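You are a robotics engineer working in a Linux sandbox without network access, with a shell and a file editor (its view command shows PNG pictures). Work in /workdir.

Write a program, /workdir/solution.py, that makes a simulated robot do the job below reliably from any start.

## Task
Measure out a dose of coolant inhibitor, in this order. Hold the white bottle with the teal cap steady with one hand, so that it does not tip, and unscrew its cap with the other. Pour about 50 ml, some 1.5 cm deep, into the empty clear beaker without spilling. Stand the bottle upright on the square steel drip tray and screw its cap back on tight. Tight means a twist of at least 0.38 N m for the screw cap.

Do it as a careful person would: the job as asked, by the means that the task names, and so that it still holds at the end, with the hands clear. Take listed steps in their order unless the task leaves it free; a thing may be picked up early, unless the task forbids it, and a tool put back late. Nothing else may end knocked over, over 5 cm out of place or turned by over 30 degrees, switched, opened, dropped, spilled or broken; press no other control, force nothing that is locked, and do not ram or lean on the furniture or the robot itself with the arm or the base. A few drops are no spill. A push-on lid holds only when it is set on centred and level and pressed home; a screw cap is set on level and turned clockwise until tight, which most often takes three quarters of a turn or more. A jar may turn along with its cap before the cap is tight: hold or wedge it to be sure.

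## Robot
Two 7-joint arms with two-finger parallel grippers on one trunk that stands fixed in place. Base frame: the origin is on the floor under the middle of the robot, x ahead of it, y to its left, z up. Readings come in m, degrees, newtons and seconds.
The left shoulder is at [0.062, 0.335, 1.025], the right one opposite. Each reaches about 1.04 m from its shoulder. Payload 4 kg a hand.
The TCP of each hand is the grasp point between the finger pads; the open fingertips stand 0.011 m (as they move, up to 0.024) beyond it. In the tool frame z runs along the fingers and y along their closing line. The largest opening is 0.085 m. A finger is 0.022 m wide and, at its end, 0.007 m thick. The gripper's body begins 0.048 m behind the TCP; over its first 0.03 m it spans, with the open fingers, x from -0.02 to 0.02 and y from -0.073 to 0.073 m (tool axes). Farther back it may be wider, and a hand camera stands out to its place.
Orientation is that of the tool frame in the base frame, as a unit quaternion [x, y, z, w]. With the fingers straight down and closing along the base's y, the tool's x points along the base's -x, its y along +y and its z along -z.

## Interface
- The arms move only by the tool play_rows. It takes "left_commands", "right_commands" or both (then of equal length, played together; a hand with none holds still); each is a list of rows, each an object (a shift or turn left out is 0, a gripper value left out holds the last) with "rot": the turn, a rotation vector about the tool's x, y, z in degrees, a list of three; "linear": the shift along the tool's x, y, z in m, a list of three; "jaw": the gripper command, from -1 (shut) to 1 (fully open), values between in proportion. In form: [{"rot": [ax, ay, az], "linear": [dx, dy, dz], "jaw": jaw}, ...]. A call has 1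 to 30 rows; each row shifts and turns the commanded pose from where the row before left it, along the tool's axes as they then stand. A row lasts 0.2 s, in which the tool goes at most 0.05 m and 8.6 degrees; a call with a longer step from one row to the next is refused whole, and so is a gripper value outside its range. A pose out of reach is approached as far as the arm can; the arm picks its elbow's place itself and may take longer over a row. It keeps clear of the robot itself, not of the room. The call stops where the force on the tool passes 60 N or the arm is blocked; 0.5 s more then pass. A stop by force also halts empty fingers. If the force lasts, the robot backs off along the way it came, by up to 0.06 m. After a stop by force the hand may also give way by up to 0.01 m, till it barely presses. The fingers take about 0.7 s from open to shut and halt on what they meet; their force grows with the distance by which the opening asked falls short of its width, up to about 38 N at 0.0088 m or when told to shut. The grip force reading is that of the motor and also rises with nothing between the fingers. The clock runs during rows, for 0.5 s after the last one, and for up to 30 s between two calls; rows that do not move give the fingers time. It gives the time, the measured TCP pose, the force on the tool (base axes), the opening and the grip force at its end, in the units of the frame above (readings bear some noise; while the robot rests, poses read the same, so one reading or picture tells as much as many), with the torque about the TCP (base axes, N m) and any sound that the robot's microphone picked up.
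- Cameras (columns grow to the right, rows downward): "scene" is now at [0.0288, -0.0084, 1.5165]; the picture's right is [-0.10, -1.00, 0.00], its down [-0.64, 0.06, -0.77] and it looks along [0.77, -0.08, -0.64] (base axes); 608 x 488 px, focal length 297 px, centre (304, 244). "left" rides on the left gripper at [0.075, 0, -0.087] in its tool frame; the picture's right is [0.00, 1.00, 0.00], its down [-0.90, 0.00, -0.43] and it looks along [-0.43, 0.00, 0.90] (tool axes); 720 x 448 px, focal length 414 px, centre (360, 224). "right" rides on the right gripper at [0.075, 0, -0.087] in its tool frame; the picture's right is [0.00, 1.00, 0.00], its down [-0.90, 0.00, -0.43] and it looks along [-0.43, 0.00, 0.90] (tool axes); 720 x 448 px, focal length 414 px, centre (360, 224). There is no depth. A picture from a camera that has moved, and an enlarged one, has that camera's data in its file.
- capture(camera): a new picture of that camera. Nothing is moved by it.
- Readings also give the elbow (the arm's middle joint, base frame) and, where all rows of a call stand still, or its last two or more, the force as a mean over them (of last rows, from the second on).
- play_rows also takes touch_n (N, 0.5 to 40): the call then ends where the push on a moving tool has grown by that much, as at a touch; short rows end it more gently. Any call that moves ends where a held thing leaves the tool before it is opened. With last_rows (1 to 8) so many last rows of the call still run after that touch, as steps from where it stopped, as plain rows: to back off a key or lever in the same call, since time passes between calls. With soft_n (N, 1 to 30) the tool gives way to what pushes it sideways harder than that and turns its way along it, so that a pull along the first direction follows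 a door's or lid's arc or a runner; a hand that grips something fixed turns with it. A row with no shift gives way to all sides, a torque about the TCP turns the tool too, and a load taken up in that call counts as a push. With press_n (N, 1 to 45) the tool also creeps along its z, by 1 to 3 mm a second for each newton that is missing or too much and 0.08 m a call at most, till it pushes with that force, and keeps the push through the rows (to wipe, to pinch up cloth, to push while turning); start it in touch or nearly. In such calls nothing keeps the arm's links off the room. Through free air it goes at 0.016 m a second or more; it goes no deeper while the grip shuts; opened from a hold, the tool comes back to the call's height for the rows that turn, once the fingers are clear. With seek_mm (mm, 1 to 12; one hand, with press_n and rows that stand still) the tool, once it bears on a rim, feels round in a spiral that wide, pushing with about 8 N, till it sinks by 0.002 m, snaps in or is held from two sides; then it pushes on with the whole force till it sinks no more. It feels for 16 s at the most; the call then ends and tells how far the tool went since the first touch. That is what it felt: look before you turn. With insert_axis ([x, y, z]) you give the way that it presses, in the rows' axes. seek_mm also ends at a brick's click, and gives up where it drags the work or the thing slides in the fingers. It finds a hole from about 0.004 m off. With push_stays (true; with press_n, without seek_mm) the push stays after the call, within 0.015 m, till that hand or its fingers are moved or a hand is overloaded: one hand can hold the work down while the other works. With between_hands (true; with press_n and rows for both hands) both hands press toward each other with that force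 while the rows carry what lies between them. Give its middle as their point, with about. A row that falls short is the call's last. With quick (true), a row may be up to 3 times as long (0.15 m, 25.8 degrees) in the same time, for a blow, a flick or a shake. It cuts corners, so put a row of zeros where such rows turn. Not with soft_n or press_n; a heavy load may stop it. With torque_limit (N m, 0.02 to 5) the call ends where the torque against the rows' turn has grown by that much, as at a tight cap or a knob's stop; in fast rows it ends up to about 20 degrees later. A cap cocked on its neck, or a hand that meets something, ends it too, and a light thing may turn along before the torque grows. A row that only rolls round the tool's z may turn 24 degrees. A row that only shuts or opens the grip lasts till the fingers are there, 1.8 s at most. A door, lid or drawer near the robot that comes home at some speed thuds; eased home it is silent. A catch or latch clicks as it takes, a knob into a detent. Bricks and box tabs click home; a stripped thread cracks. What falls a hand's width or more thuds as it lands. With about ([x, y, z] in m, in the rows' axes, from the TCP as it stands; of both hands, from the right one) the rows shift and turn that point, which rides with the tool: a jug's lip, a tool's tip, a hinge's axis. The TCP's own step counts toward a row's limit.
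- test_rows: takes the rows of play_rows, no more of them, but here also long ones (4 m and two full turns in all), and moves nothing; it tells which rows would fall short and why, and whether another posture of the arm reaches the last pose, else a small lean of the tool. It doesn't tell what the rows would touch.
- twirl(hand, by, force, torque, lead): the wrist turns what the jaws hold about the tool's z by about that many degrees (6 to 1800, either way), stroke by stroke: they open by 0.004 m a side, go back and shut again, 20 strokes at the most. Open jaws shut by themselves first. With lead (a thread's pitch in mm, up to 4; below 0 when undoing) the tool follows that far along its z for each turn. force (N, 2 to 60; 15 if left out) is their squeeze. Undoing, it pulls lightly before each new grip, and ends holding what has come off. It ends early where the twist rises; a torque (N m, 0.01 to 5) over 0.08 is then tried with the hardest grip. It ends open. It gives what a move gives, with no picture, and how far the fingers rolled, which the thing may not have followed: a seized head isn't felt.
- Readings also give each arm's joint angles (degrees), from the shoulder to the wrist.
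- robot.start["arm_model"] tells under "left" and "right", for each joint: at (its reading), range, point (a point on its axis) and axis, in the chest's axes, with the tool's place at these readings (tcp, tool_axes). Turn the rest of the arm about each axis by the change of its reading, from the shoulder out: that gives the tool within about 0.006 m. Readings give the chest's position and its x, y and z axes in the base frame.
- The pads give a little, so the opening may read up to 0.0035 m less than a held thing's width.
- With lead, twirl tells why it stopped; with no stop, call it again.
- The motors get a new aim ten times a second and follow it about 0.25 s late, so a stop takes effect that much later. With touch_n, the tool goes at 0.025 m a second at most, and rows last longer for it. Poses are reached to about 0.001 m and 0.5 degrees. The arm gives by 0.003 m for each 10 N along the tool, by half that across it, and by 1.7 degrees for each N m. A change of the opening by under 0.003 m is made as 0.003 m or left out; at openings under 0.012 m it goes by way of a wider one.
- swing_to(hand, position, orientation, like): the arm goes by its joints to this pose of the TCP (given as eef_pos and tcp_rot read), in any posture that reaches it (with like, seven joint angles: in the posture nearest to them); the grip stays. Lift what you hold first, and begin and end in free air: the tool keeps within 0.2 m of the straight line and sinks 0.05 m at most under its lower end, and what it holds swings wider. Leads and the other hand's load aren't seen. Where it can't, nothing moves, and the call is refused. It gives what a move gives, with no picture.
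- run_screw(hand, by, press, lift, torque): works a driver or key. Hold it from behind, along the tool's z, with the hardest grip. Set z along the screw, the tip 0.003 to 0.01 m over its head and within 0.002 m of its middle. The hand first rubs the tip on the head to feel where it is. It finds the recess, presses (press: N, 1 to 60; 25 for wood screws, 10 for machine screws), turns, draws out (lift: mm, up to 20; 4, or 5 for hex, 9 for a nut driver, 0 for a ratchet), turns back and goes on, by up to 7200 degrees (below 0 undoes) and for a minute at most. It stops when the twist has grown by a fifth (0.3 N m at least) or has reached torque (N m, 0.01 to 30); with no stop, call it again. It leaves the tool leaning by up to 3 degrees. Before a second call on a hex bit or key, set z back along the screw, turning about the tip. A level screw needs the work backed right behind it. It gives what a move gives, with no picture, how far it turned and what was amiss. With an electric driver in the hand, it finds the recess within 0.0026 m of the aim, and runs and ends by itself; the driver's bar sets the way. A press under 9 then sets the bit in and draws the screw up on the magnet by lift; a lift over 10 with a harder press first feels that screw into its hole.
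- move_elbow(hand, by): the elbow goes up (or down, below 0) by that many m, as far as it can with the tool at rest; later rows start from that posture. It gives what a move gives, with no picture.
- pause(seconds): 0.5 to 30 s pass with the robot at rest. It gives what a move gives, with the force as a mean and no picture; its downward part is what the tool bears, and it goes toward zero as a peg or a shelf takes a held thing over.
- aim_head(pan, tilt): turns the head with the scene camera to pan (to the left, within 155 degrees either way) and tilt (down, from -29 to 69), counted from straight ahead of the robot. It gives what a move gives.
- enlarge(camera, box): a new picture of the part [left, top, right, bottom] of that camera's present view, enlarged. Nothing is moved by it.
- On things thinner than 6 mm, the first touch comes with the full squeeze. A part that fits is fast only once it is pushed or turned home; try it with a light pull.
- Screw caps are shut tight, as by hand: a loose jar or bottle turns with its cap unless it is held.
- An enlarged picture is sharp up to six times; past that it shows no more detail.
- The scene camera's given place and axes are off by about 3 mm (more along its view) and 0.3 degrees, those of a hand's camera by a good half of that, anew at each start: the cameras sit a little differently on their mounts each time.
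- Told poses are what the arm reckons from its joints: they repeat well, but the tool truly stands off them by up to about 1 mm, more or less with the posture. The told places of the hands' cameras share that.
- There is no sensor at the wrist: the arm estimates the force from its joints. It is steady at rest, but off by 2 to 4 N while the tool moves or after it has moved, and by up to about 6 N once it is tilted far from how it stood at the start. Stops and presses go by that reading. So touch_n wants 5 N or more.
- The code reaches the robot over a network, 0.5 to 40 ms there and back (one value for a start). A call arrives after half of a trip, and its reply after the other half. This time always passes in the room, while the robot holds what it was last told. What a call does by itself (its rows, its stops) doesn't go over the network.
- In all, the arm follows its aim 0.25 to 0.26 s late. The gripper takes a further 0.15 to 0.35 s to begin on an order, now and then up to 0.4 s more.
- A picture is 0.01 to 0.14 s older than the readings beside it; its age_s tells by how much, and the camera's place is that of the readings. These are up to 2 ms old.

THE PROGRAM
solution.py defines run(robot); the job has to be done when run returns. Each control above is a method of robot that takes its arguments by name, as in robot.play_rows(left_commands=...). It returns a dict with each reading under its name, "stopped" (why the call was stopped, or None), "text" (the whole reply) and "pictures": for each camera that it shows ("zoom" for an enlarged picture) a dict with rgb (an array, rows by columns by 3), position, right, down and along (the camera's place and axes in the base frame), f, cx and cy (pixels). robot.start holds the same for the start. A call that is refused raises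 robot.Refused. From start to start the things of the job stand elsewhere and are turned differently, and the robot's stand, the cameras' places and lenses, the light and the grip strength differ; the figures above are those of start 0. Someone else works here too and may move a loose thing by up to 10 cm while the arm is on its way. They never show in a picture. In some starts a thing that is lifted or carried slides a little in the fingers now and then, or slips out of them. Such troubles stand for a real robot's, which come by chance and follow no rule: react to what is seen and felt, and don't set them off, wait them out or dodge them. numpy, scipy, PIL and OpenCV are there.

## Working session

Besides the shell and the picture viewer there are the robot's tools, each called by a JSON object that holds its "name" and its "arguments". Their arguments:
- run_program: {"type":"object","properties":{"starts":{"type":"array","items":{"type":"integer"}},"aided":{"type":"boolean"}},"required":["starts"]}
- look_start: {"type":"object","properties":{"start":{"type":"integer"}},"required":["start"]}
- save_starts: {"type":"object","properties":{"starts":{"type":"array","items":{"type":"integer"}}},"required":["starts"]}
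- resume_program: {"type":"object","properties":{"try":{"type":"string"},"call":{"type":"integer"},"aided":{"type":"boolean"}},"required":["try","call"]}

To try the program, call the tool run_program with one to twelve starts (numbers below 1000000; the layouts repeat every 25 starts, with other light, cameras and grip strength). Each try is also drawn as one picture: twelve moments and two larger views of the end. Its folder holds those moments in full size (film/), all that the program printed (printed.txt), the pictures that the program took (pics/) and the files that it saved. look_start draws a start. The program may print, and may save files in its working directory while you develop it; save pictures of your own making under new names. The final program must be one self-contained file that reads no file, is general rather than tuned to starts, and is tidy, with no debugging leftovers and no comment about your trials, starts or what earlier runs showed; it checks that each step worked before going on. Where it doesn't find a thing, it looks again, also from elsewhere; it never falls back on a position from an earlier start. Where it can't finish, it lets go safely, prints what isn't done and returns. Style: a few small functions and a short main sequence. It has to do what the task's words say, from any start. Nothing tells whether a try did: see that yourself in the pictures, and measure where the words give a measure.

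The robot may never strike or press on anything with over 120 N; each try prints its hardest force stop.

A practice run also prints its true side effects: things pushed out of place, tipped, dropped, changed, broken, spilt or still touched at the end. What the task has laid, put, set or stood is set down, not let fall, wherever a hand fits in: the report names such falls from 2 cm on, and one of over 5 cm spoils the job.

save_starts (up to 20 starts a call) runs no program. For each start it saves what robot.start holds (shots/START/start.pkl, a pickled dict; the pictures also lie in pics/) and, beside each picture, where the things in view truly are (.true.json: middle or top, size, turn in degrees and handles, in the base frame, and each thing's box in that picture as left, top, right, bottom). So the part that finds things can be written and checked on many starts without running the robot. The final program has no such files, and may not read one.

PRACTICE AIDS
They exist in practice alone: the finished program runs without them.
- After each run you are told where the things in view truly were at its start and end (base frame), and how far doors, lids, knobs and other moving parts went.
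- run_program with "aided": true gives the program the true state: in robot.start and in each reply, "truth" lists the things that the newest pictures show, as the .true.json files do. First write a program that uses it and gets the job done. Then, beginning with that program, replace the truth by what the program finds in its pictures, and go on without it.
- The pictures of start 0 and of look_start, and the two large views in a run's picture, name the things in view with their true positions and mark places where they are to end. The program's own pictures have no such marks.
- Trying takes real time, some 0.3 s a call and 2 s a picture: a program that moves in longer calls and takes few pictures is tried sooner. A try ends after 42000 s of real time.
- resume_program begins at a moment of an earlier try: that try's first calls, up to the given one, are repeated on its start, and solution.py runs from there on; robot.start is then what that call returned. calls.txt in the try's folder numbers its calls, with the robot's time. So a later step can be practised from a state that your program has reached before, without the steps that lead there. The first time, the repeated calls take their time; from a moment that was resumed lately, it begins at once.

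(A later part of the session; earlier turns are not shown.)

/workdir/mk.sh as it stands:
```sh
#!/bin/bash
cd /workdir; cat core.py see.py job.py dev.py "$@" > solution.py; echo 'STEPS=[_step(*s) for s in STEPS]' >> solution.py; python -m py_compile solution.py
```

```bash
cd /workdir; cat job.py; cat dev.py; cat sm.py
```

```text
# ---------------------------------------------------------------- finding things

FITS = {"bottle": (fit_bottle, 0.6), "beaker": (fit_beaker, 0.4), "tray": (fit_tray, 0.5)}
TILES = [np.array([0.72, y, BENCH]) for y in (0.0, -0.38, 0.38, -0.19, 0.19)]


def glances(rig, near):
    """Pictures to search, each with the middle and the span of its search; the later ones from elsewhere."""
    if near is not None:
        yield rig.close_up(near + 0.06 * UP, 0.2), near, 0.11
        rest_right_arm(rig)
    for tile in TILES:
        yield rig.close_up(tile + 0.06 * UP, 0.22), tile, 0.25
    for aside in (30, 60):
        rig.go("right", [REST["right"][0] @ frame(turn=aside * UP)])
        picture = rig.picture("right")
        for tile in TILES[:3]:
            yield picture, tile, 0.25


def rest_right_arm(rig):
    foot, azimuth = rig.place("right")
    rig.go("right", [upright(foot, azimuth, lift=max(BENCH + 0.2 - foot[2], 0)), REST["right"][0]], step=0.025)


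def locate(rig, name):
    fit, least = FITS[name]
    for picture, middle, span in glances(rig, rig.places.get(name)):
        foot, quality = fit(picture, middle, span)
        if quality > least:
            rig.places[name] = foot
            return foot
    raise Unfinished(f"the {name} was not found")


def lower(rig, hand, foot, azimuth):
    """Go down till the held thing is felt to stand; a touch that comes early has to come twice."""
    height = np.inf
    for _ in range(6):
        rig.move(hand, [upright(foot, azimuth, lift=-0.008)], step=0.003, touch_n=6)
        last, height = height, rig.place(hand)[0][2] - foot[2]
        if height < 0.004 or last - height < 0.003:
            return


# ---------------------------------------------------------------- the bottle

# Stages of the right hand's way: how far back from the bottle's place, and how far above it.
WAY_IN = [(0.10, 0.16), (0.10, 0.0), (0.05, 0.0), (0.0, 0.0)]
WAY_DOWN = [(0.0, CARRY_LIFT), (0.0, 0.0), (0.08, 0.0)]


def hand_gap(foot, azimuth, beaker):
    """The room that the open hand, coming in at this azimuth, leaves to the beaker."""
    outline = [(0.0, 0.056)] + [(s, 0.076) for s in np.arange(0.04, 0.18, 0.02)] + \
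              [(s, 0.05) for s in np.arange(0.2, 0.44, 0.03)]
    return min(apart(foot - s * heading(azimuth), beaker) - r for s, r in outline) - BEAKER_R


def way_in(rig, foot, stages, lowest=-45):
    """An azimuth at which the right hand gets to this foot, clear of the beaker and easy for the arm, or None."""
    easy = bearing(foot[:2] - SHOULDER["right"]) + 15
    gaps = {a: hand_gap(foot, a, rig.places["beaker"]) for a in range(lowest, 91, 5)}
    for azimuth in sorted(gaps, key=lambda a: abs(a - easy) - 3000 * min(gaps[a], 0.025)):
        if gaps[azimuth] > 0.004 and rig.reaches("right", [upright(foot, azimuth, *stage) for stage in stages]):
            return azimuth
    return None


def close_in(rig, foot, azimuth, stages):
    """Come up to the bottle, looking at each stage, and grip it; False if it isn't there."""
    for back, lift in stages:
        rig.go("right", [upright(foot, azimuth, back, lift)])
        seen, quality = fit_bottle(rig.picture("right"), foot, 0.02)
        if quality < 0.55 or apart(seen, foot) > (0.02 if back else 0.006):
            return False
        foot = seen
    rig.shut("right")
    rig.fresh_grip_look, quality = fit_held_bottle(rig.picture("right"), rig.held("right"))
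    rig.places["bottle"] = np.array([*rig.place("right")[0][:2], foot[2]])
    return rig.holds("right", BODY_R) and quality > 0.5


def back_off(rig):
    """Open the right hand and draw it back and up from a standing bottle."""
    rig.release("right")
    foot, azimuth = rig.place("right")
    if foot[2] < BENCH + 0.14:
        back = max(0.08 - apart(foot, rig.places["bottle"]), 0.0)
        rig.go("right", [upright(foot, azimuth, back), upright(foot, azimuth, back, BENCH + 0.16 - foot[2])])


def take_bottle(rig):
    for _ in range(4):
        locate(rig, "beaker")
        foot = locate(rig, "bottle")
        azimuth = way_in(rig, foot, WAY_IN)
        if azimuth is None:
            raise Unfinished("there is no way in to the bottle")
        if close_in(rig, foot, azimuth, WAY_IN):
            return
        back_off(rig)
    raise Unfinished("the bottle could not be gripped")


def follow_slide(rig):
    """Allow for how the bottle has slid in the fingers, and tell how far (m); infinity if it isn't seen there."""
    unslid = rig.tool("right") @ np.linalg.inv(GRIP["right"])
    look, quality = fit_held_bottle(rig.picture("right"), unslid, bare_neck=rig.holds("left", CAP_R))
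    if quality < 0.5 or not rig.holds("right", BODY_R):
        return np.inf
    slide = look @ np.linalg.inv(rig.fresh_grip_look)
    rig.grip["right"] = np.linalg.inv(slide) @ GRIP["right"]
    return np.linalg.norm(slide[:3] @ [0, 0, GRIP_HEIGHT, 1] - GRIP_HEIGHT * UP)


def lift_bottle(rig):
    """Lift the bottle gently clear of everything; where it slips, stand it back and take it anew."""
    for _ in range(4):
        foot, azimuth = rig.place("right")
        for lift, step in ((0.025, 0.005), (0.06, 0.008), (CARRY_LIFT, 0.015)):
            if rig.move("right", [upright(foot, azimuth, lift=lift)], step=step) or follow_slide(rig) > 0.015:
                break
        else:
            return
        if rig.state["right_gripper_width"] > NECK_R:
            lower(rig, "right", foot, azimuth)
        back_off(rig)
        take_bottle(rig)
    raise Unfinished("the bottle keeps slipping")


def carry(rig, spot, azimuth):
    rig.go("right", [upright(spot, azimuth, lift=CARRY_LIFT)], step=0.02, degrees=6)


def stand_bottle(rig, spot, azimuth):
    """Stand the carried bottle on this spot, let it settle there and hold it anew."""
    carry(rig, spot, azimuth)
    for lift in (0.07, 0.02):
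        if follow_slide(rig) == np.inf:
            break
        rig.go("right", [upright(spot, azimuth, lift=lift)], step=0.015)
    lower(rig, "right", spot, azimuth)
    rig.places["bottle"] = spot
    rig.release("right")
    if not close_in(rig, spot, azimuth, WAY_IN[-1:]):
        back_off(rig)
        take_bottle(rig)


def stand_bottle_back(rig):
    foot, azimuth = rig.place("right")
    carry(rig, np.array([*foot[:2], BENCH]), azimuth)
    azimuth = way_in(rig, rig.places["bottle"], WAY_DOWN)
    if azimuth is None:
        raise Unfinished("the bottle's old place is out of reach")
    stand_bottle(rig, rig.places["bottle"], azimuth)


def draw_bottle_near(rig):
    """Where the left hand can't work the cap as the bottle is held, stand it on a bare spot where it can."""
    foot, azimuth = rig.place("right")
    if apart(foot, SHOULDER["left"]) < 0.75 and azimuth > 14:
        return
    lift_bottle(rig)
    beaker = locate(rig, "beaker")
    for spot in free_spots(rig.picture("scene"), np.array([0.67, 0.03, BENCH])):
        if apart(spot, beaker) > 0.13 and apart(spot, SHOULDER["left"]) < 0.75:
            azimuth = way_in(rig, spot, WAY_DOWN, lowest=15)
            if azimuth is not None:
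                return stand_bottle(rig, spot, azimuth)
    raise Unfinished("there is no bare spot in reach of both hands")


def stand_on_tray(rig):
    for _ in range(4):
        tray = rig.places["tray"]
        spot = tray - 0.035 * heading(bearing(tray[:2] - SHOULDER["right"]))
        azimuth = way_in(rig, spot, WAY_DOWN[:2], lowest=10)
        if azimuth is None:
            raise Unfinished("the tray is out of reach")
        follow_slide(rig)
        carry(rig, spot, azimuth)
        if apart(locate(rig, "tray"), tray) < 0.015:
            stand_bottle(rig, spot, azimuth)
            if apart(rig.places["bottle"], tray) < TRAY_HALF - BODY_R:
                return
            lift_bottle(rig)
    raise Unfinished("the bottle does not come to stand on the tray")


# ---------------------------------------------------------------- the cap

def sweep(foot, start, end, pitch=0.0):
    """Poses that turn the cap about its axis, rising with a thread of this pitch."""
    azimuths = np.linspace(start, end, int(abs(end - start) / 8) + 2)
    return [upright(foot, a, lift=pitch * (a - start) / 360) for a in azimuths]


def stroke_ends(rig, foot):
    """The left hand's azimuths at the ends of a stroke: round its arm's line, short of the other hand."""
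    middle = bearing(foot[:2] - SHOULDER["left"])
    for half in (48, 36, 24):
        high = min(middle + half, rig.place("right")[1] - 5)
        ends = high - 2 * half, high
        if rig.reaches("left", [upright(foot, high, lift=0.05), *sweep(foot, *ends[::-1])[::2]]):
            return ends
    raise Unfinished("the cap is out of reach")


def see_cap(rig, foot, azimuth):
    """Look down at the cap on the bottle; its place is told as the foot of a bottle that it would close."""
    rig.go("left", sweep(foot + CAP_LIFT * UP, rig.place("left")[1], azimuth))
    seen, quality = fit_cap(rig.picture("left"), foot, 0.012)
    if quality < 0.4:
        raise Unfinished("the cap is not on the bottle")
    return seen


def sight_cap(rig, foot, low, high):
    """Look at the cap from both ends of the stroke, which tells its place from the camera's own error."""
    rig.go("left", [upright(foot, high, lift=0.09)])
    first, second = see_cap(rig, foot, high), see_cap(rig, foot, low)
    at_high, at_low = (frame(turn=a * UP)[:3, :3] for a in (high, low))
    error = np.linalg.lstsq(at_high - at_low, first - second, rcond=1e-6)[0]
    error[2] = (first[2] + second[2]) / 2 - foot[2]
    rig.left_camera_error += error @ GRIP["left"][:3, :3]
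    return (first + second - (at_high + at_low) @ error) / 2


def grip_cap(rig, cap, azimuth):
    rig.go("left", sweep(cap, rig.place("left")[1], azimuth))
    rig.shut("left")
    if not rig.holds("left", CAP_R):
        raise Unfinished("the fingers missed the cap")


def twist(rig, cap, start, end, **options):
    """Grip the cap and turn it along its thread; tell why it stopped, or None."""
    grip_cap(rig, cap, start)
    poses = sweep(cap, start, end, THREAD_PITCH)
    return rig.move("left", poses[1:], start=poses[0], **options)


def pull_cap(rig, foot, azimuth):
    """Pull lightly at the gripped cap; tell whether it came off and is held above the neck."""
    return not (rig.move("left", [upright(foot, azimuth, lift=0.015)], step=0.0015, touch_n=8)
                or rig.move("left", [upright(foot, azimuth, lift=CAP_LIFT)], step=0.008)) and rig.holds("left", CAP_R)


def take_cap_off(rig, foot, low, high):
    for turned in np.arange(0, 1100, high - low):
        cap = foot + UP * THREAD_PITCH * turned / 360 if turned < 300 else see_cap(rig, foot, high)
        if twist(rig, cap, low, high):
            raise Unfinished("the cap does not turn")
        if turned + high - low >= 300 and pull_cap(rig, foot, high):
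            return
        rig.release("left")
    raise Unfinished("the cap does not come off")


def look_at_neck(rig, foot, azimuth):
    """With the cap held aside, see how it lies in the fingers and where the open neck is."""
    rig.go("left", [upright(foot, azimuth, 0.06, CAP_LIFT)])
    picture = rig.picture("left")
    cap, cap_quality = fit_cap(picture, rig.place("left")[0], 0.012)
    if cap_quality < 0.3 or not rig.holds("left", CAP_R):
        raise Unfinished("the cap has slipped from the fingers")
    rig.grip["left"] = np.linalg.inv(upright(cap, azimuth)) @ rig.tool("left")
    neck, neck_quality = fit_neck(picture, foot, 0.012)
    if neck_quality < 0.4:
        raise Unfinished("the bottle's mouth was not seen")
    return neck


def unscrew(rig):
    low, high = stroke_ends(rig, rig.places["bottle"])
    foot = sight_cap(rig, rig.places["bottle"], low, high)
    take_cap_off(rig, foot, low, high)
    look_at_neck(rig, foot, high)
    rig.go("left", [upright(foot, high, 0.06, 0.14), REST["left"][0]])


def seat_cap(rig, foot, azimuth):
    """Set the cap on the neck and see that it settles there; give the foot under the neck."""
    for _ in range(4):
        neck = look_at_neck(rig, foot, azimuth)
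        rig.go("left", [upright(neck, azimuth, lift=CAP_LIFT), upright(neck, azimuth, lift=0.022)], step=0.015)
        lower(rig, "left", neck + LOOSE_RISE * UP, azimuth)
        rig.release("left")
        cap = see_cap(rig, neck, azimuth)
        if cap[2] - neck[2] < LOOSE_RISE + 0.004 and apart(cap, neck) < 0.004:
            return neck
        grip_cap(rig, cap, azimuth)
        if not pull_cap(rig, foot, azimuth):
            rig.release("left")
            return neck
    raise Unfinished("the cap does not go onto the neck")


def run_cap_down(rig, foot, low, high):
    """Turn the cap till a fresh stroke stops at once; False if that comes too soon for a thread, or never."""
    turned = 0.0
    while turned < 800:
        cap = foot + UP * max(LOOSE_RISE - THREAD_PITCH * turned / 360, 0.0)
        stopped = twist(rig, cap, high, low, degrees=4, torque_limit=FIRM_TORQUE if turned < 400 else LEAST_TORQUE)
        stroke = high - rig.place("left")[1]
        turned += stroke
        rig.release("left")
        if stopped and stroke < 8:
            return turned > 180
    return False


def screw_on(rig):
    foot = rig.places["bottle"]
    low, high = stroke_ends(rig, foot)
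    rig.go("left", [upright(foot, high, 0.06, 0.14)])
    for attempt in range(3):
        if attempt:
            take_cap_off(rig, foot, low, high)
        foot = seat_cap(rig, foot, high)
        if run_cap_down(rig, foot, low, high):
            return
    raise Unfinished("the cap does not come tight")


# ---------------------------------------------------------------- pouring

def pouring(beaker, azimuth, tilt):
    """The bottle tilted to the hand's left, its lip over the beaker and as low as the hand allows."""
    above = np.interp(tilt, [0, 30, 50, 60, 70, 80, 90], [0.225, 0.2, 0.13, 0.09, 0.052, 0.022, 0.014])
    lip = beaker + UP * (BEAKER_H + above) - 0.012 * heading(azimuth + 90)
    return upright(lip, azimuth) @ frame(turn=(-tilt, 0, 0)) @ frame((0, -NECK_R, -NECK_TOP))


def tip(rig, beaker, azimuth, start, end):
    tilts = np.linspace(start, end, int(np.ceil(abs(end - start) / 5)) + 1)[1:]
    rig.go("right", [pouring(beaker, azimuth, tilt) for tilt in tilts])


def pouring_azimuth(rig, beaker):
    """One that is in reach all through the pour and keeps the arm out of the head's view of the beaker."""
    for aside in (0, 10, 20, -5, 30, -10, 40):
        azimuth = max(bearing(beaker) + 22, 0) + aside
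        if rig.reaches("right", [pouring(beaker, azimuth, tilt) for tilt in range(0, 101, 10)]):
            return azimuth
    raise Unfinished("the beaker is out of reach")


def see_beaker(rig, beaker, span):
    picture = rig.close_up(beaker + 0.05 * UP, 0.085)
    return picture, *fit_beaker(picture, beaker, span)


def line_up(rig):
    """Bring the bottle over the beaker, tilted short of pouring; give the beaker's foot and the hand's azimuth."""
    for _ in range(4):
        beaker = rig.places["beaker"]
        azimuth = pouring_azimuth(rig, beaker)
        rig.go("right", [pouring(beaker, azimuth, 0)], step=0.02, degrees=6)
        if follow_slide(rig) > 0.025:
            stand_bottle_back(rig)
            lift_bottle(rig)
            continue
        tip(rig, beaker, azimuth, 0, READY_TILT)
        _, seen, quality = see_beaker(rig, beaker, 0.025)
        if quality > 0.4:
            rig.places["beaker"] = seen
            return seen, azimuth
        tip(rig, beaker, azimuth, READY_TILT, 0)
        locate(rig, "beaker")
    raise Unfinished("the bottle could not be brought over the beaker")


def gauge(rig, beaker, empty):
    """Watch the level till it stands or is up to the dose; give its depth and whether the beaker is still there."""
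    last = np.inf
    for _ in range(6):
        picture, _, quality = see_beaker(rig, beaker, 0.003)
        depth, wet = liquid_depth(wall_tint(picture, beaker) - empty)
        if not wet or depth > ENOUGH or abs(depth - last) < 0.0007:
            break
        last = depth
        rig.call("pause", seconds=0.5)
    return depth, quality > 0.15


def fill(rig, beaker, azimuth, empty):
    """Tip on bit by bit, letting each gush run out, and tip back as the level comes up to the dose."""
    tilt, depth, there = READY_TILT, 0.0, True
    while there and depth < ENOUGH and tilt < 100:
        if not depth:
            follow_slide(rig)
        step = np.clip((DOSE_DEPTH - depth) / RISE_PER_DEGREE, 0.5, np.interp(tilt, [60, 75], [4, 1.5]))
        tip(rig, beaker, azimuth, tilt, tilt + step)
        tilt += step
        depth, there = gauge(rig, beaker, empty)
    tip(rig, beaker, azimuth, tilt, READY_TILT)


def pour(rig):
    lift_bottle(rig)
    empty = None
    for _ in range(3):
        beaker, azimuth = line_up(rig)
        if empty is None:
            empty = wall_tint(see_beaker(rig, beaker, 0.003)[0], beaker)
        fill(rig, beaker, azimuth, empty)
        depth, there = gauge(rig, beaker, empty)
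        tip(rig, beaker, azimuth, READY_TILT, 0)
        if there and depth > DOSE_DEPTH - 0.0025:
            return print(f"The dose stands {1000 * depth:.1f} mm deep.")
    raise Unfinished(f"the dose only came to a depth of {1000 * depth:.1f} mm")


# ---------------------------------------------------------------- the job

def look_round(rig):
    for hand in REST:
        rig.swing_to_rest(hand)
    rig.call("aim_head", pan=0, tilt=40)
    rig.head = rig.picture("scene")
    locate(rig, "tray")


def in_the_air(rig, hand, radius):
    return rig.holds(hand, radius) and np.linalg.norm(rig.place(hand)[0] - rig.places["bottle"]) > 0.015


def put_bottle_down(rig):
    if in_the_air(rig, "right", BODY_R):
        stand_bottle_back(rig)


def put_cap_back(rig):
    if in_the_air(rig, "left", CAP_R) and rig.holds("right", BODY_R) and not in_the_air(rig, "right", BODY_R):
        screw_on(rig)


def lay_cap_down(rig):
    if in_the_air(rig, "left", CAP_R):
        for spot in free_spots(rig.picture("scene"), np.array([0.6, 0.3, BENCH]))[:1]:
            foot, azimuth = rig.place("left")
            rig.go("left", [upright(foot, azimuth, lift=0.05), upright(spot, 0, lift=0.1), upright(spot, 0, lift=-0.13)])
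            lower(rig, "left", spot - CAP_LOW * UP, 0)


def clear_left_hand(rig):
    if not in_the_air(rig, "left", CAP_R):
        rig.release("left")
        foot, azimuth = rig.place("left")
        rig.go("left", [upright(foot, azimuth, lift=max(BENCH + 0.11 - foot[2], 0)), REST["left"][0]])


def clear_right_hand(rig):
    if not in_the_air(rig, "right", BODY_R):
        back_off(rig)
        rest_right_arm(rig)


def attempt(rig, step):
    """Do a step; tell whether it worked."""
    try:
        step(rig)
    except (Unfinished, rig.robot.Refused) as trouble:
        print(f"Trouble: {trouble}.")
        return False
    return True


STEPS = [("look round", look_round), ("take hold of the bottle", take_bottle),
         ("bring it in reach of both hands", draw_bottle_near), ("unscrew the cap", unscrew),
         ("pour the dose", pour), ("stand the bottle on the tray", stand_on_tray), ("screw the cap on tight", screw_on)]


def run(robot):
    rig = Rig(robot)
    for number, (_, step) in enumerate(STEPS):
        if not attempt(rig, step):
            print(f"Not done: {', '.join(name for name, _ in STEPS[number:])}.")
            break
    for step in (put_bottle_down, put_cap_back, lay_cap_down, clear_left_hand, clear_right_hand):
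        attempt(rig, step)


# ======== dev logging
import builtins, time as _time, json as _json, traceback as _tb
_LOG=open('log.txt','w'); _T0=_time.time(); TRUTH={}; _S={'t':0,'n':0,'rig':None}
NAMES={'inhibitor bottle':'bottle','screw cap':'cap','clean beaker':'beaker','drip tray':'tray'}
def print(*a):
    builtins.print('[%4.0f %5.1f #%d]'%(_time.time()-_T0,_S['t'],_S['n']),*a,file=_LOG,flush=True)
def mm(v,k=1): return np.round(np.asarray(v,float)*1e3,k).tolist()
def _note(r):
    for t in r.get('truth',[]) or []:
        if 'centre' in t and t['name'] in NAMES:
            n=NAMES[t['name']]
            if n in('beaker','tray') and n in TRUTH and apart(np.array(t['centre']),np.array(TRUTH[n]['centre']))>0.003: print('   MOVED',n,TRUTH[n]['centre'],t['centre'],t['tilt'])
            TRUTH[n]=t
def foot_of(n):
    t=TRUTH[n]; return np.array([t['centre'][0],t['centre'][1],t['foot_top_z'][0]])
_call=Rig.call
def _logged(self,control,**k):
    _S['rig']=self; _S['n']+=1
    r=_call(self,control,**k); _note(r); _S['t']=r.get('time_s',_S['t'])
    extra=[(a,r[a]) for a in r if any(w in a for w in ('sound','reach','short','heard','microphone'))]
    if r.get('stopped') or (extra and control!='test_rows'): print('   !',control,str(r.get('stopped'))[:110],extra)
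    if control=='test_rows' and 'fall short' in r['text']: print('   (no reach)',r['text'][:0])
    if r.get('pictures') and r.get('truth'):
        with open('truth.jsonl','a') as f:
            f.write(_json.dumps({'n':_S['n'],'cam':list(r['pictures'])[0],'truth':[t for t in r['truth'] if t['name'] in NAMES]})+'\n')
    return r
Rig.call=_logged
def hand(h):
    L=_S['rig'].state; f,a=_S['rig'].place(h)
    return '%s %s az%.1f F%s T%s w%.4f q%s'%(h[0],mm(f),a,L[h+'_force'],L[h+'_torque'],L[h+'_gripper_width'],np.round(L[h+'_joint angles']).astype(int).tolist())
def capstate():
    if 'cap' not in TRUTH or 'bottle' not in TRUTH: return ''
    c,b=TRUTH['cap'],TRUTH['bottle']
    return 'cap-b %s yaw %s/%s tilt %s/%s bz %s'%(mm(np.subtract(c['centre'],b['centre'])-[0,0,.08],0),c['yaw'],b['yaw'],c['tilt'],b['tilt'],b['foot_top_z'][0])
def wrap(name,after):
    f=globals()[name]
    def g(*a,**k):
        try: r=f(*a,**k)
        except Exception as e:
            print(name,'RAISED',repr(e)); raise
        s=after(r,*a,**k)
        if s is not None: print(name,s)
        return r
    globals()[name]=g; return g
def _err(n,dz=0):
    def f(r,pic,near,span):
        _S['q']=r[1]
        if (r[1]<0.25 and span>0.2) or span<0.004: return None
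        e=mm(r[0]-foot_of(n)+[0,0,dz]) if n in TRUTH else ''
        return '%s q%.2f moved %s err %s'%(mm(r[0],0),r[1],mm(r[0]-near) if span<0.2 else '',e)
    return f
for _n in ('bottle','beaker','tray'): FITS[_n]=(wrap('fit_'+_n,_err(_n)),FITS[_n][1])
wrap('fit_cap',_err('cap',0.157)); wrap('fit_neck',_err('bottle'))
wrap('fit_held_bottle',lambda r,p,pose,**k:'q%.2f'%r[1] if r[1]<0.65 else None)
def _g(r,rig):
    M=GRIP['right']@np.linalg.inv(rig.grip['right']); c=(rig.held('right')@[0,0,.085,1])[:3]
    e=c-TRUTH['bottle']['centre'] if 'bottle' in TRUTH else np.zeros(3)
    new=abs(r-_S.get('slide',0))>0.0015 or r==np.inf; _S['slide']=r if new else _S.get('slide',0)
    return '%.1f slide %s lean %.1f tilt %.0f'%(r*1e3,mm(M[:3,3]),np.degrees(M[0,2]),np.degrees(np.arccos(rig.held('right')[2,2])))+' err %s'%mm(e) if new else None
wrap('follow_slide',_g)
wrap('way_in',lambda r,*a,**k:r); wrap('stroke_ends',lambda r,*a:np.round(r))
wrap('close_in',lambda r,*a:'%s %s'%(r,hand('right'))); wrap('lower',lambda r,rig,h,foot,az:'%s dz %s'%(h,mm(rig.place(h)[0][2]-foot[2])))
wrap('sight_cap',lambda r,rig,*a:'%s camerr %s'%(mm(r),mm(rig.left_camera_error)))
wrap('line_up',lambda r,rig:'az %s %s'%(r[1],hand('right')))
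def _tw(r,rig,*a,**k):
    s=hand('left')+' | R F%s T%s'%(rig.state['right_force'],rig.state['right_torque'])
    if TRUTH and PEEK: rig.picture('left'); s+='\n          '+capstate()
    return s
wrap('twist',_tw); wrap('seat_cap',_tw)
wrap('liquid_depth',lambda r,*a:'%.1f wet %s tilt %.1f mean %.3f q%.2f'%(r[0]*1e3,r[1],np.degrees(np.arccos(_S['rig'].held('right')[2,2])),a[0][WALL_HEIGHTS>BEAKER_FLOOR].mean(),_S['q']))
PEEK=True
def _step(name,f):
    def g(rig):
        print('==',name)
        try: return f(rig)
        except Unfinished: raise
        except Exception: print(_tb.format_exc()); raise
    return name,g
import sys,glob,re
def summ(d,full=False):
    L=open(d+'/log.txt').read().split('\n'); o=[]; dep=[]; tw=[]; hi=None
    for l in L:
        m=re.match(r'\[ *(\d+) +([\d.]+) #(\d+)\] (.*)',l)
        if not m:
            if 'Traceback' in l or 'Error' in l: o.append(l)
            continue
        n,t=m.group(3),m.group(4); real=m.group(1)
        if t.startswith('liquid_depth'):
            w=t.split()
            if w[3]=='True' or float(w[1])>0 or float(w[8][1:])<0.4 or full: dep.append('%s:%s%s%s'%(w[5],w[1],'' if w[3]=='True' else '-',' '+w[8] if float(w[8][1:])<0.6 else ''))
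        elif t.startswith('stroke_ends'): hi=[float(v) for v in re.findall(r'-?\d+',t)]; tw.append('|')
        elif t.startswith('twist'): a=float(re.search(r'az(-?[\d.]+)',t).group(1)); tw.append('%.0f'%(hi[1]-a))
        elif t.startswith('follow_slide'): o.append('#%s '%n+re.sub(r' err.*','',t)[7:] if not full else t)
        elif t.startswith('lower'): o.append('#%s '%n+t)
        elif t.startswith('line_up'): o.append('az%.0f'%float(t.split()[2]))
        elif any(k in t for k in('RAISED','Trouble','Not done','dose stands','MOVED','close_in False','fit_held')): o.append('#%s '%n+t[:110])
        elif t.strip().startswith('!') and 'as much as was asked' not in t and 'torque grew' not in t: o.append('#%s '%n+t.strip()[:150])
        elif t.startswith('fit_'):
            q=float(re.search(r'q(-?[\d.]+)',t).group(1)); k=t.split()[0]
            if q<{'fit_cap':.6,'fit_neck':.7,'fit_bottle':.68,'fit_beaker':.6,'fit_tray':.62}[k] and 'moved  err' not in t: o.append('#%s %s q%.2f'%(n,k,q))
    print('==',d[5:],real+'s:','; '.join(o)); print('     strokes',' '.join(tw),' depth',' '.join(dep))
for d in sorted(glob.glob('runs/%s_*'%sys.argv[1]),key=lambda d:int(d.split('start')[1])): summ(d,len(sys.argv)>2)
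```

```bash
cd /workdir; ./mk.sh; wc -l solution.py; tail -3 solution.py
```

```text
928 solution.py
        except Exception: print(_tb.format_exc()); raise
    return name,g
STEPS=[_step(*s) for s in STEPS]
```

{"name": "run_program", "arguments": {"starts": [40,41,42,43,44,45,46,47,48,49,26,28], "aided": true}}

```text
start 40: the program ran to its end; ended at 238 s after 207 calls; force stops 0; side effects: none; picture: runs/017_start40/film.png
truly, at the start (base frame, m): inhibitor bottle middle [0.784, -0.059, 0.945], turned -59.0 degrees; clean beaker middle [0.669, -0.382, 0.908], turned -73.0 degrees; drip tray top [0.771, 0.3, 0.867], turned -173.0 degrees
truly, at the end (base frame, m): inhibitor bottle middle [0.751, 0.277, 0.953], turned -40.0 degrees; clean beaker middle [0.669, -0.382, 0.908], turned -73.0 degrees; drip tray top [0.771, 0.3, 0.867], turned -173.0 degrees; screw cap middle [0.751, 0.277, 1.033], turned 85.0 degrees; insulated screwdriver middle [0.9, -0.651, 0.874], turned -90.0 degrees
truly, parts that move: relay tester test button slides from 0 (shut) to 4 (open) mm: -0 at the start, -0 to -0 on the way, -0 at the end; fuse tester power switch turns from 0 (shut) to 50 (open) degrees: -0 at the start, -0 to -0 on the way, -0 at the end; relay tester volts dial turns from 0 (shut) to 140 (open) degrees: 0 at the start, 0 to 0 on the way, 0 at the end; relay tester power switch turns from 0 (shut) to 50 (open) degrees: -0 at the start, -0 to -0 on the way, -0 at the end; lug press ram slides from 0 (shut) to 80 (open) mm: -0 at the start, -0 to -0 on the way, -0 at the end

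start 41: the program ran to its end; ended at 477 s after 700 calls; force stops 0; side effects: none; picture: runs/017_start41/film.png
truly, at the start (base frame, m): inhibitor bottle middle [0.649, 0.076, 0.945], turned -93.0 degrees; clean beaker middle [0.715, -0.207, 0.908], turned 143.0 degrees; drip tray top [0.728, 0.398, 0.867], turned -71.0 degrees; screw cap middle [0.649, 0.076, 1.025], turned -93.0 degrees
truly, at the end (base frame, m): inhibitor bottle middle [0.7, 0.363, 0.953], turned -90.0 degrees; clean beaker middle [0.715, -0.207, 0.908], turned 143.0 degrees; drip tray top [0.728, 0.398, 0.867], turned -71.0 degrees; screw cap middle [0.7, 0.363, 1.033], turned 35.0 degrees; insulated screwdriver middle [0.9, -0.601, 0.874], turned -90.0 degrees
truly, parts that move: relay tester volts dial turns from 0 (shut) to 140 (open) degrees: 0 at the start, 0 to 0 on the way, 0 at the end; relay tester test button slides from 0 (shut) to 4 (open) mm: -0 at the start, -0 to -0 on the way, -0 at the end; relay tester power switch turns from 0 (shut) to 50 (open) degrees: -0 at the start, -0 to -0 on the way, -0 at the end; fuse tester power switch turns from 0 (shut) to 50 (open) degrees: -0 at the start, -0 to -0 on the way, -0 at the end; fuse tester test button slides from 0 (shut) to 4 (open) mm: -0 at the start, -0 to -0 on the way, -0 at the end; marker printer power switch turns from 0 (shut) to 50 (open) degrees: -0 at the start, -0 to -0 on the way, -0 at the end

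start 42: the program ran to its end; ended at 226 s after 197 calls; force stops 0; side effects: none; picture: runs/017_start42/film.png
truly, at the start (base frame, m): inhibitor bottle middle [0.619, 0.198, 0.945], turned 136.0 degrees; clean beaker middle [0.604, -0.262, 0.908], turned 114.0 degrees; drip tray top [0.673, 0.482, 0.867], turned -133.0 degrees; screw cap middle [0.619, 0.198, 1.025], turned 136.0 degrees
truly, at the end (base frame, m): inhibitor bottle middle [0.658, 0.445, 0.953], turned 144.0 degrees; clean beaker middle [0.604, -0.262, 0.908], turned 114.0 degrees; drip tray top [0.673, 0.482, 0.867], turned -133.0 degrees; screw cap middle [0.658, 0.445, 1.033], turned -88.0 degrees; insulated screwdriver middle [0.85, -0.551, 0.874], turned -90.0 degrees; drip tray middle [0.673, 0.482, 0.869], turned -133.0 degrees; terminal block middle [0.93, -0.55, 0.882], turned -90.0 degrees
truly, parts that move: relay tester volts dial turns from 0 (shut) to 140 (open) degrees: 0 at the start, 0 to 0 on the way, 0 at the end; relay tester power switch turns from 0 (shut) to 50 (open) degrees: -0 at the start, -0 to -0 on the way, -0 at the end; relay tester test button slides from 0 (shut) to 4 (open) mm: -0 at the start, -0 to -0 on the way, -0 at the end; lug press ram slides from 0 (shut) to 80 (open) mm: -0 at the start, -0 to -0 on the way, -0 at the end

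start 43: the program ran to its end; ended at 255 s after 223 calls; force stops 0; side effects: none; picture: runs/017_start43/film.png
truly, at the start (base frame, m): inhibitor bottle middle [0.708, -0.103, 0.945], turned -77.0 degrees; clean beaker middle [0.712, -0.215, 0.908], turned 104.0 degrees; drip tray top [0.648, 0.206, 0.867], turned -52.0 degrees; screw cap middle [0.708, -0.103, 1.025], turned -77.0 degrees; drip tray middle [0.648, 0.206, 0.869], turned -52.0 degrees
truly, at the end (base frame, m): inhibitor bottle middle [0.615, 0.183, 0.953], turned 5.0 degrees; clean beaker middle [0.712, -0.215, 0.908], turned 104.0 degrees; drip tray top [0.648, 0.206, 0.867], turned -52.0 degrees; insulated screwdriver middle [0.85, -0.551, 0.874], turned -90.0 degrees; screw cap middle [0.615, 0.183, 1.033], turned 120.0 degrees; terminal block middle [0.93, -0.55, 0.882], turned -90.0 degrees
truly, parts that move: fuse tester power switch turns from 0 (shut) to 50 (open) degrees: -0 at the start, -0 to -0 on the way, -0 at the end; relay tester test button slides from 0 (shut) to 4 (open) mm: -0 at the start, -0 to -0 on the way, -0 at the end; fuse tester test button slides from 0 (shut) to 4 (open) mm: -0 at the start, -0 to -0 on the way, -0 at the end; relay tester volts dial turns from 0 (shut) to 140 (open) degrees: 0 at the start, 0 to 0 on the way, 0 at the end; relay tester power switch turns from 0 (shut) to 50 (open) degrees: -0 at the start, -0 to -0 on the way, -0 at the end; marker printer power switch turns from 0 (shut) to 50 (open) degrees: -0 at the start, -0 to -0 on the way, -0 at the end

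start 44: the program ran to its end; ended at 230 s after 196 calls; force stops 0; side effects: none; picture: runs/017_start44/film.png
truly, at the start (base frame, m): inhibitor bottle middle [0.609, -0.022, 0.945], turned -20.0 degrees; clean beaker middle [0.642, -0.21, 0.908], turned 165.0 degrees; drip tray top [0.664, 0.149, 0.867], turned 171.0 degrees; screw cap middle [0.609, -0.022, 1.025], turned -20.0 degrees
truly, at the end (base frame, m): inhibitor bottle middle [0.638, 0.129, 0.953], turned -26.0 degrees; clean beaker middle [0.642, -0.21, 0.908], turned 165.0 degrees; drip tray top [0.664, 0.149, 0.867], turned 171.0 degrees; insulated screwdriver middle [0.85, -0.601, 0.874], turned -90.0 degrees; terminal block middle [0.93, -0.6, 0.882], turned -90.0 degrees
truly, parts that move: relay tester test button slides from 0 (shut) to 4 (open) mm: -0 at the start, -0 to -0 on the way, -0 at the end; relay tester volts dial turns from 0 (shut) to 140 (open) degrees: 0 at the start, 0 to 0 on the way, 0 at the end; fuse tester power switch turns from 0 (shut) to 50 (open) degrees: -0 at the start, -0 to -0 on the way, -0 at the end; fuse tester test button slides from 0 (shut) to 4 (open) mm: -0 at the start, -0 to -0 on the way, -0 at the end; relay tester power switch turns from 0 (shut) to 50 (open) degrees: -0 at the start, -0 to -0 on the way, -0 at the end

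start 45: the program ran to its end; ended at 175 s after 176 calls; force stops 0; side effects: none; picture: runs/017_start45/film.png
truly, at the start (base frame, m): inhibitor bottle middle [0.756, 0.174, 0.945], turned 171.0 degrees; clean beaker middle [0.742, 0.004, 0.908], turned -131.0 degrees; drip tray top [0.642, 0.377, 0.867], turned 172.0 degrees; screw cap middle [0.756, 0.174, 1.025], turned 171.0 degrees
truly, at the end (base frame, m): inhibitor bottle middle [0.618, 0.354, 0.953], turned -63.0 degrees; clean beaker middle [0.742, 0.004, 0.908], turned -131.0 degrees; drip tray top [0.642, 0.377, 0.867], turned 172.0 degrees; insulated screwdriver middle [0.85, -0.601, 0.874], turned -90.0 degrees; drip tray middle [0.642, 0.377, 0.869], turned 172.0 degrees; screw cap middle [0.712, 0.455, 0.884], turned -141.0 degrees; terminal block middle [0.93, -0.6, 0.882], turned -90.0 degrees
truly, parts that move: relay tester volts dial turns from 0 (shut) to 140 (open) degrees: 0 at the start, 0 to 0 on the way, 0 at the end; relay tester power switch turns from 0 (shut) to 50 (open) degrees: -0 at the start, -0 to -0 on the way, -0 at the end; relay tester test button slides from 0 (shut) to 4 (open) mm: -0 at the start, -0 to -0 on the way, -0 at the end; lug press ram slides from 0 (shut) to 80 (open) mm: -0 at the start, -0 to -0 on the way, -0 at the end; fuse tester power switch turns from 0 (shut) to 50 (open) degrees: -0 at the start, -0 to -0 on the way, -0 at the end; fuse tester test button slides from 0 (shut) to 4 (open) mm: -0 at the start, -0 to -0 on the way, -0 at the end

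start 46: the program ran to its end; ended at 250 s after 218 calls; force stops 0; side effects: none; picture: runs/017_start46/film.png
truly, at the start (base frame, m): inhibitor bottle middle [0.755, -0.035, 0.945], turned -45.0 degrees; clean beaker middle [0.687, -0.234, 0.908], turned -84.0 degrees; drip tray top [0.774, 0.295, 0.867], turned -70.0 degrees
truly, at the end (base frame, m): inhibitor bottle middle [0.755, 0.276, 0.953], turned -25.0 degrees; clean beaker middle [0.687, -0.234, 0.908], turned -84.0 degrees; drip tray top [0.774, 0.295, 0.867], turned -70.0 degrees; insulated screwdriver middle [0.9, -0.601, 0.874], turned -90.0 degrees; screw cap middle [0.755, 0.276, 1.033], turned 97.0 degrees
truly, parts that move: relay tester test button slides from 0 (shut) to 4 (open) mm: -0 at the start, -0 to -0 on the way, -0 at the end; fuse tester power switch turns from 0 (shut) to 50 (open) degrees: -0 at the start, -0 to -0 on the way, -0 at the end; relay tester volts dial turns from 0 (shut) to 140 (open) degrees: 0 at the start, 0 to 0 on the way, 0 at the end; relay tester power switch turns from 0 (shut) to 50 (open) degrees: -0 at the start, -0 to -0 on the way, -0 at the end; fuse tester test button slides from 0 (shut) to 4 (open) mm: -0 at the start, -0 to -0 on the way, -0 at the end; lug press ram slides from 0 (shut) to 80 (open) mm: -0 at the start, -0 to -0 on the way, -0 at the end

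start 47: the program ran to its end; ended at 296 s after 312 calls; force stops 0; side effects: none; picture: runs/017_start47/film.png
truly, at the start (base frame, m): inhibitor bottle middle [0.65, -0.198, 0.945], turned 134.0 degrees; clean beaker middle [0.719, -0.492, 0.908], turned -81.0 degrees; drip tray top [0.687, 0.129, 0.867], turned 66.0 degrees; screw cap middle [0.65, -0.198, 1.025], turned 134.0 degrees; drip tray middle [0.687, 0.129, 0.869], turned 66.0 degrees
truly, at the end (base frame, m): inhibitor bottle middle [0.662, 0.107, 0.953], turned 150.0 degrees; clean beaker middle [0.719, -0.492, 0.908], turned -81.0 degrees; drip tray top [0.687, 0.129, 0.867], turned 66.0 degrees; insulated screwdriver middle [0.85, -0.651, 0.874], turned -90.0 degrees; picking bin middle [0.91, -0.444, 0.895], turned -90.0 degrees
truly, parts that move: fuse tester power switch turns from 0 (shut) to 50 (open) degrees: -0 at the start, -0 to -0 on the way, -0 at the end; relay tester test button slides from 0 (shut) to 4 (open) mm: -0 at the start, -0 to -0 on the way, -0 at the end; relay tester volts dial turns from 0 (shut) to 140 (open) degrees: 0 at the start, 0 to 0 on the way, 0 at the end; relay tester power switch turns from 0 (shut) to 50 (open) degrees: -0 at the start, -0 to -0 on the way, -0 at the end; marker printer power switch turns from 0 (shut) to 50 (open) degrees: -0 at the start, -0 to -0 on the way, -0 at the end; fuse tester test button slides from 0 (shut) to 4 (open) mm: -0 at the start, -0 to -0 on the way, -0 at the end; marker printer print button slides from 0 (shut) to 4 (open) mm: -0 at the start, -0 to -0 on the way, -0 at the end

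start 48: the program ran to its end; ended at 334 s after 268 calls; force stops 0; side effects: none; picture: runs/017_start48/film.png
truly, at the start (base frame, m): inhibitor bottle middle [0.834, 0.05, 0.945], turned 132.0 degrees; clean beaker middle [0.794, -0.327, 0.908], turned 14.0 degrees; drip tray top [0.744, 0.37, 0.867], turned 18.0 degrees
truly, at the end (base frame, m): inhibitor bottle middle [0.73, 0.348, 0.953], turned -66.0 degrees; clean beaker middle [0.794, -0.327, 0.908], turned 14.0 degrees; drip tray top [0.744, 0.37, 0.867], turned 18.0 degrees; screw cap middle [0.73, 0.348, 1.033], turned 157.0 degrees; insulated screwdriver middle [0.9, -0.601, 0.874], turned -90.0 degrees
truly, parts that move: relay tester test button slides from 0 (shut) to 4 (open) mm: -0 at the start, -0 to -0 on the way, -0 at the end; relay tester volts dial turns from 0 (shut) to 140 (open) degrees: 0 at the start, 0 to 0 on the way, 0 at the end; relay tester power switch turns from 0 (shut) to 50 (open) degrees: -0 at the start, -0 to -0 on the way, -0 at the end; fuse tester power switch turns from 0 (shut) to 50 (open) degrees: -0 at the start, -0 to -0 on the way, -0 at the end; fuse tester test button slides from 0 (shut) to 4 (open) mm: -0 at the start, -0 to -0 on the way, -0 at the end; marker printer power switch turns from 0 (shut) to 50 (open) degrees: -0 at the start, -0 to -0 on the way, -0 at the end; marker printer print button slides from 0 (shut) to 4 (open) mm: -0 at the start, -0 to -0 on the way, -0 at the end; lug press ram slides from 0 (shut) to 80 (open) mm: -0 at the start, -0 to -0 on the way, -0 at the end

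start 49: the program ran to its end; ended at 295 s after 308 calls; force stops 0; side effects: none; picture: runs/017_start49/film.png
truly, at the start (base frame, m): inhibitor bottle middle [0.85, 0.011, 0.945], turned 173.0 degrees; clean beaker middle [0.771, -0.364, 0.908], turned 38.0 degrees; drip tray top [0.747, 0.282, 0.867], turned 65.0 degrees
truly, at the end (base frame, m): inhibitor bottle middle [0.721, 0.257, 0.953], turned 180.0 degrees; clean beaker middle [0.771, -0.364, 0.908], turned 38.0 degrees; drip tray top [0.747, 0.282, 0.867], turned 65.0 degrees; screw cap middle [0.721, 0.257, 1.033], turned -55.0 degrees; insulated screwdriver middle [0.9, -0.601, 0.874], turned -90.0 degrees
truly, parts that move: relay tester test button slides from 0 (shut) to 4 (open) mm: -0 at the start, -0 to -0 on the way, -0 at the end; relay tester volts dial turns from 0 (shut) to 140 (open) degrees: 0 at the start, 0 to 0 on the way, 0 at the end; fuse tester power switch turns from 0 (shut) to 50 (open) degrees: -0 at the start, -0 to -0 on the way, -0 at the end; relay tester power switch turns from 0 (shut) to 50 (open) degrees: -0 at the start, -0 to -0 on the way, -0 at the end; fuse tester test button slides from 0 (shut) to 4 (open) mm: -0 at the start, -0 to -0 on the way, -0 at the end; marker printer power switch turns from 0 (shut) to 50 (open) degrees: -0 at the start, -0 to -0 on the way, -0 at the end; marker printer print button slides from 0 (shut) to 4 (open) mm: -0 at the start, -0 to -0 on the way, -0 at the end

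start 26: the program ran to its end; ended at 214 s after 189 calls; force stops 0; side effects: none; picture: runs/017_start26/film.png
truly, at the start (base frame, m): inhibitor bottle middle [0.669, -0.032, 0.945], turned -91.0 degrees; clean beaker middle [0.665, -0.196, 0.908], turned 174.0 degrees; drip tray top [0.682, 0.278, 0.867], turned -19.0 degrees; screw cap middle [0.669, -0.032, 1.025], turned -91.0 degrees
truly, at the end (base frame, m): inhibitor bottle middle [0.66, 0.258, 0.953], turned -71.0 degrees; clean beaker middle [0.665, -0.196, 0.908], turned 174.0 degrees; drip tray top [0.682, 0.278, 0.867], turned -19.0 degrees; screw cap middle [0.66, 0.258, 1.033], turned 48.0 degrees; insulated screwdriver middle [0.85, -0.551, 0.874], turned -90.0 degrees; terminal block middle [0.93, -0.55, 0.882], turned -90.0 degrees; picking bin middle [0.823, -0.3, 0.895], turned -90.0 degrees
truly, parts that move: fuse tester power switch turns from 0 (shut) to 50 (open) degrees: -0 at the start, -0 to -0 on the way, -0 at the end; relay tester test button slides from 0 (shut) to 4 (open) mm: -0 at the start, -0 to -0 on the way, -0 at the end; relay tester volts dial turns from 0 (shut) to 140 (open) degrees: 0 at the start, 0 to 0 on the way, 0 at the end; fuse tester test button slides from 0 (shut) to 4 (open) mm: -0 at the start, -0 to -0 on the way, -0 at the end; relay tester power switch turns from 0 (shut) to 50 (open) degrees: -0 at the start, -0 to -0 on the way, -0 at the end

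start 28: the program ran to its end; ended at 249 s after 221 calls; force stops 0; side effects: none; picture: runs/017_start28/film.png
truly, at the start (base frame, m): inhibitor bottle middle [0.765, -0.038, 0.945], turned 49.0 degrees; clean beaker middle [0.66, -0.249, 0.908], turned 11.0 degrees; drip tray top [0.774, 0.362, 0.867], turned -100.0 degrees
truly, at the end (base frame, m): inhibitor bottle middle [0.748, 0.336, 0.953], turned 75.0 degrees; clean beaker middle [0.66, -0.249, 0.908], turned 11.0 degrees; drip tray top [0.774, 0.362, 0.867], turned -100.0 degrees; screw cap middle [0.748, 0.336, 1.033], turned -158.0 degrees; insulated screwdriver middle [0.9, -0.601, 0.874], turned -90.0 degrees
truly, parts that move: relay tester test button slides from 0 (shut) to 4 (open) mm: -0 at the start, -0 to -0 on the way, -0 at the end; fuse tester power switch turns from 0 (shut) to 50 (open) degrees: -0 at the start, -0 to -0 on the way, -0 at the end; relay tester volts dial turns from 0 (shut) to 140 (open) degrees: 0 at the start, 0 to 0 on the way, 0 at the end; relay tester power switch turns from 0 (shut) to 50 (open) degrees: -0 at the start, -0 to -0 on the way, -0 at the end; fuse tester test button slides from 0 (shut) to 4 (open) mm: -0 at the start, -0 to -0 on the way, -0 at the end; lug press ram slides from 0 (shut) to 80 (open) mm: -0 at the start, -0 to -0 on the way, -0 at the end
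```

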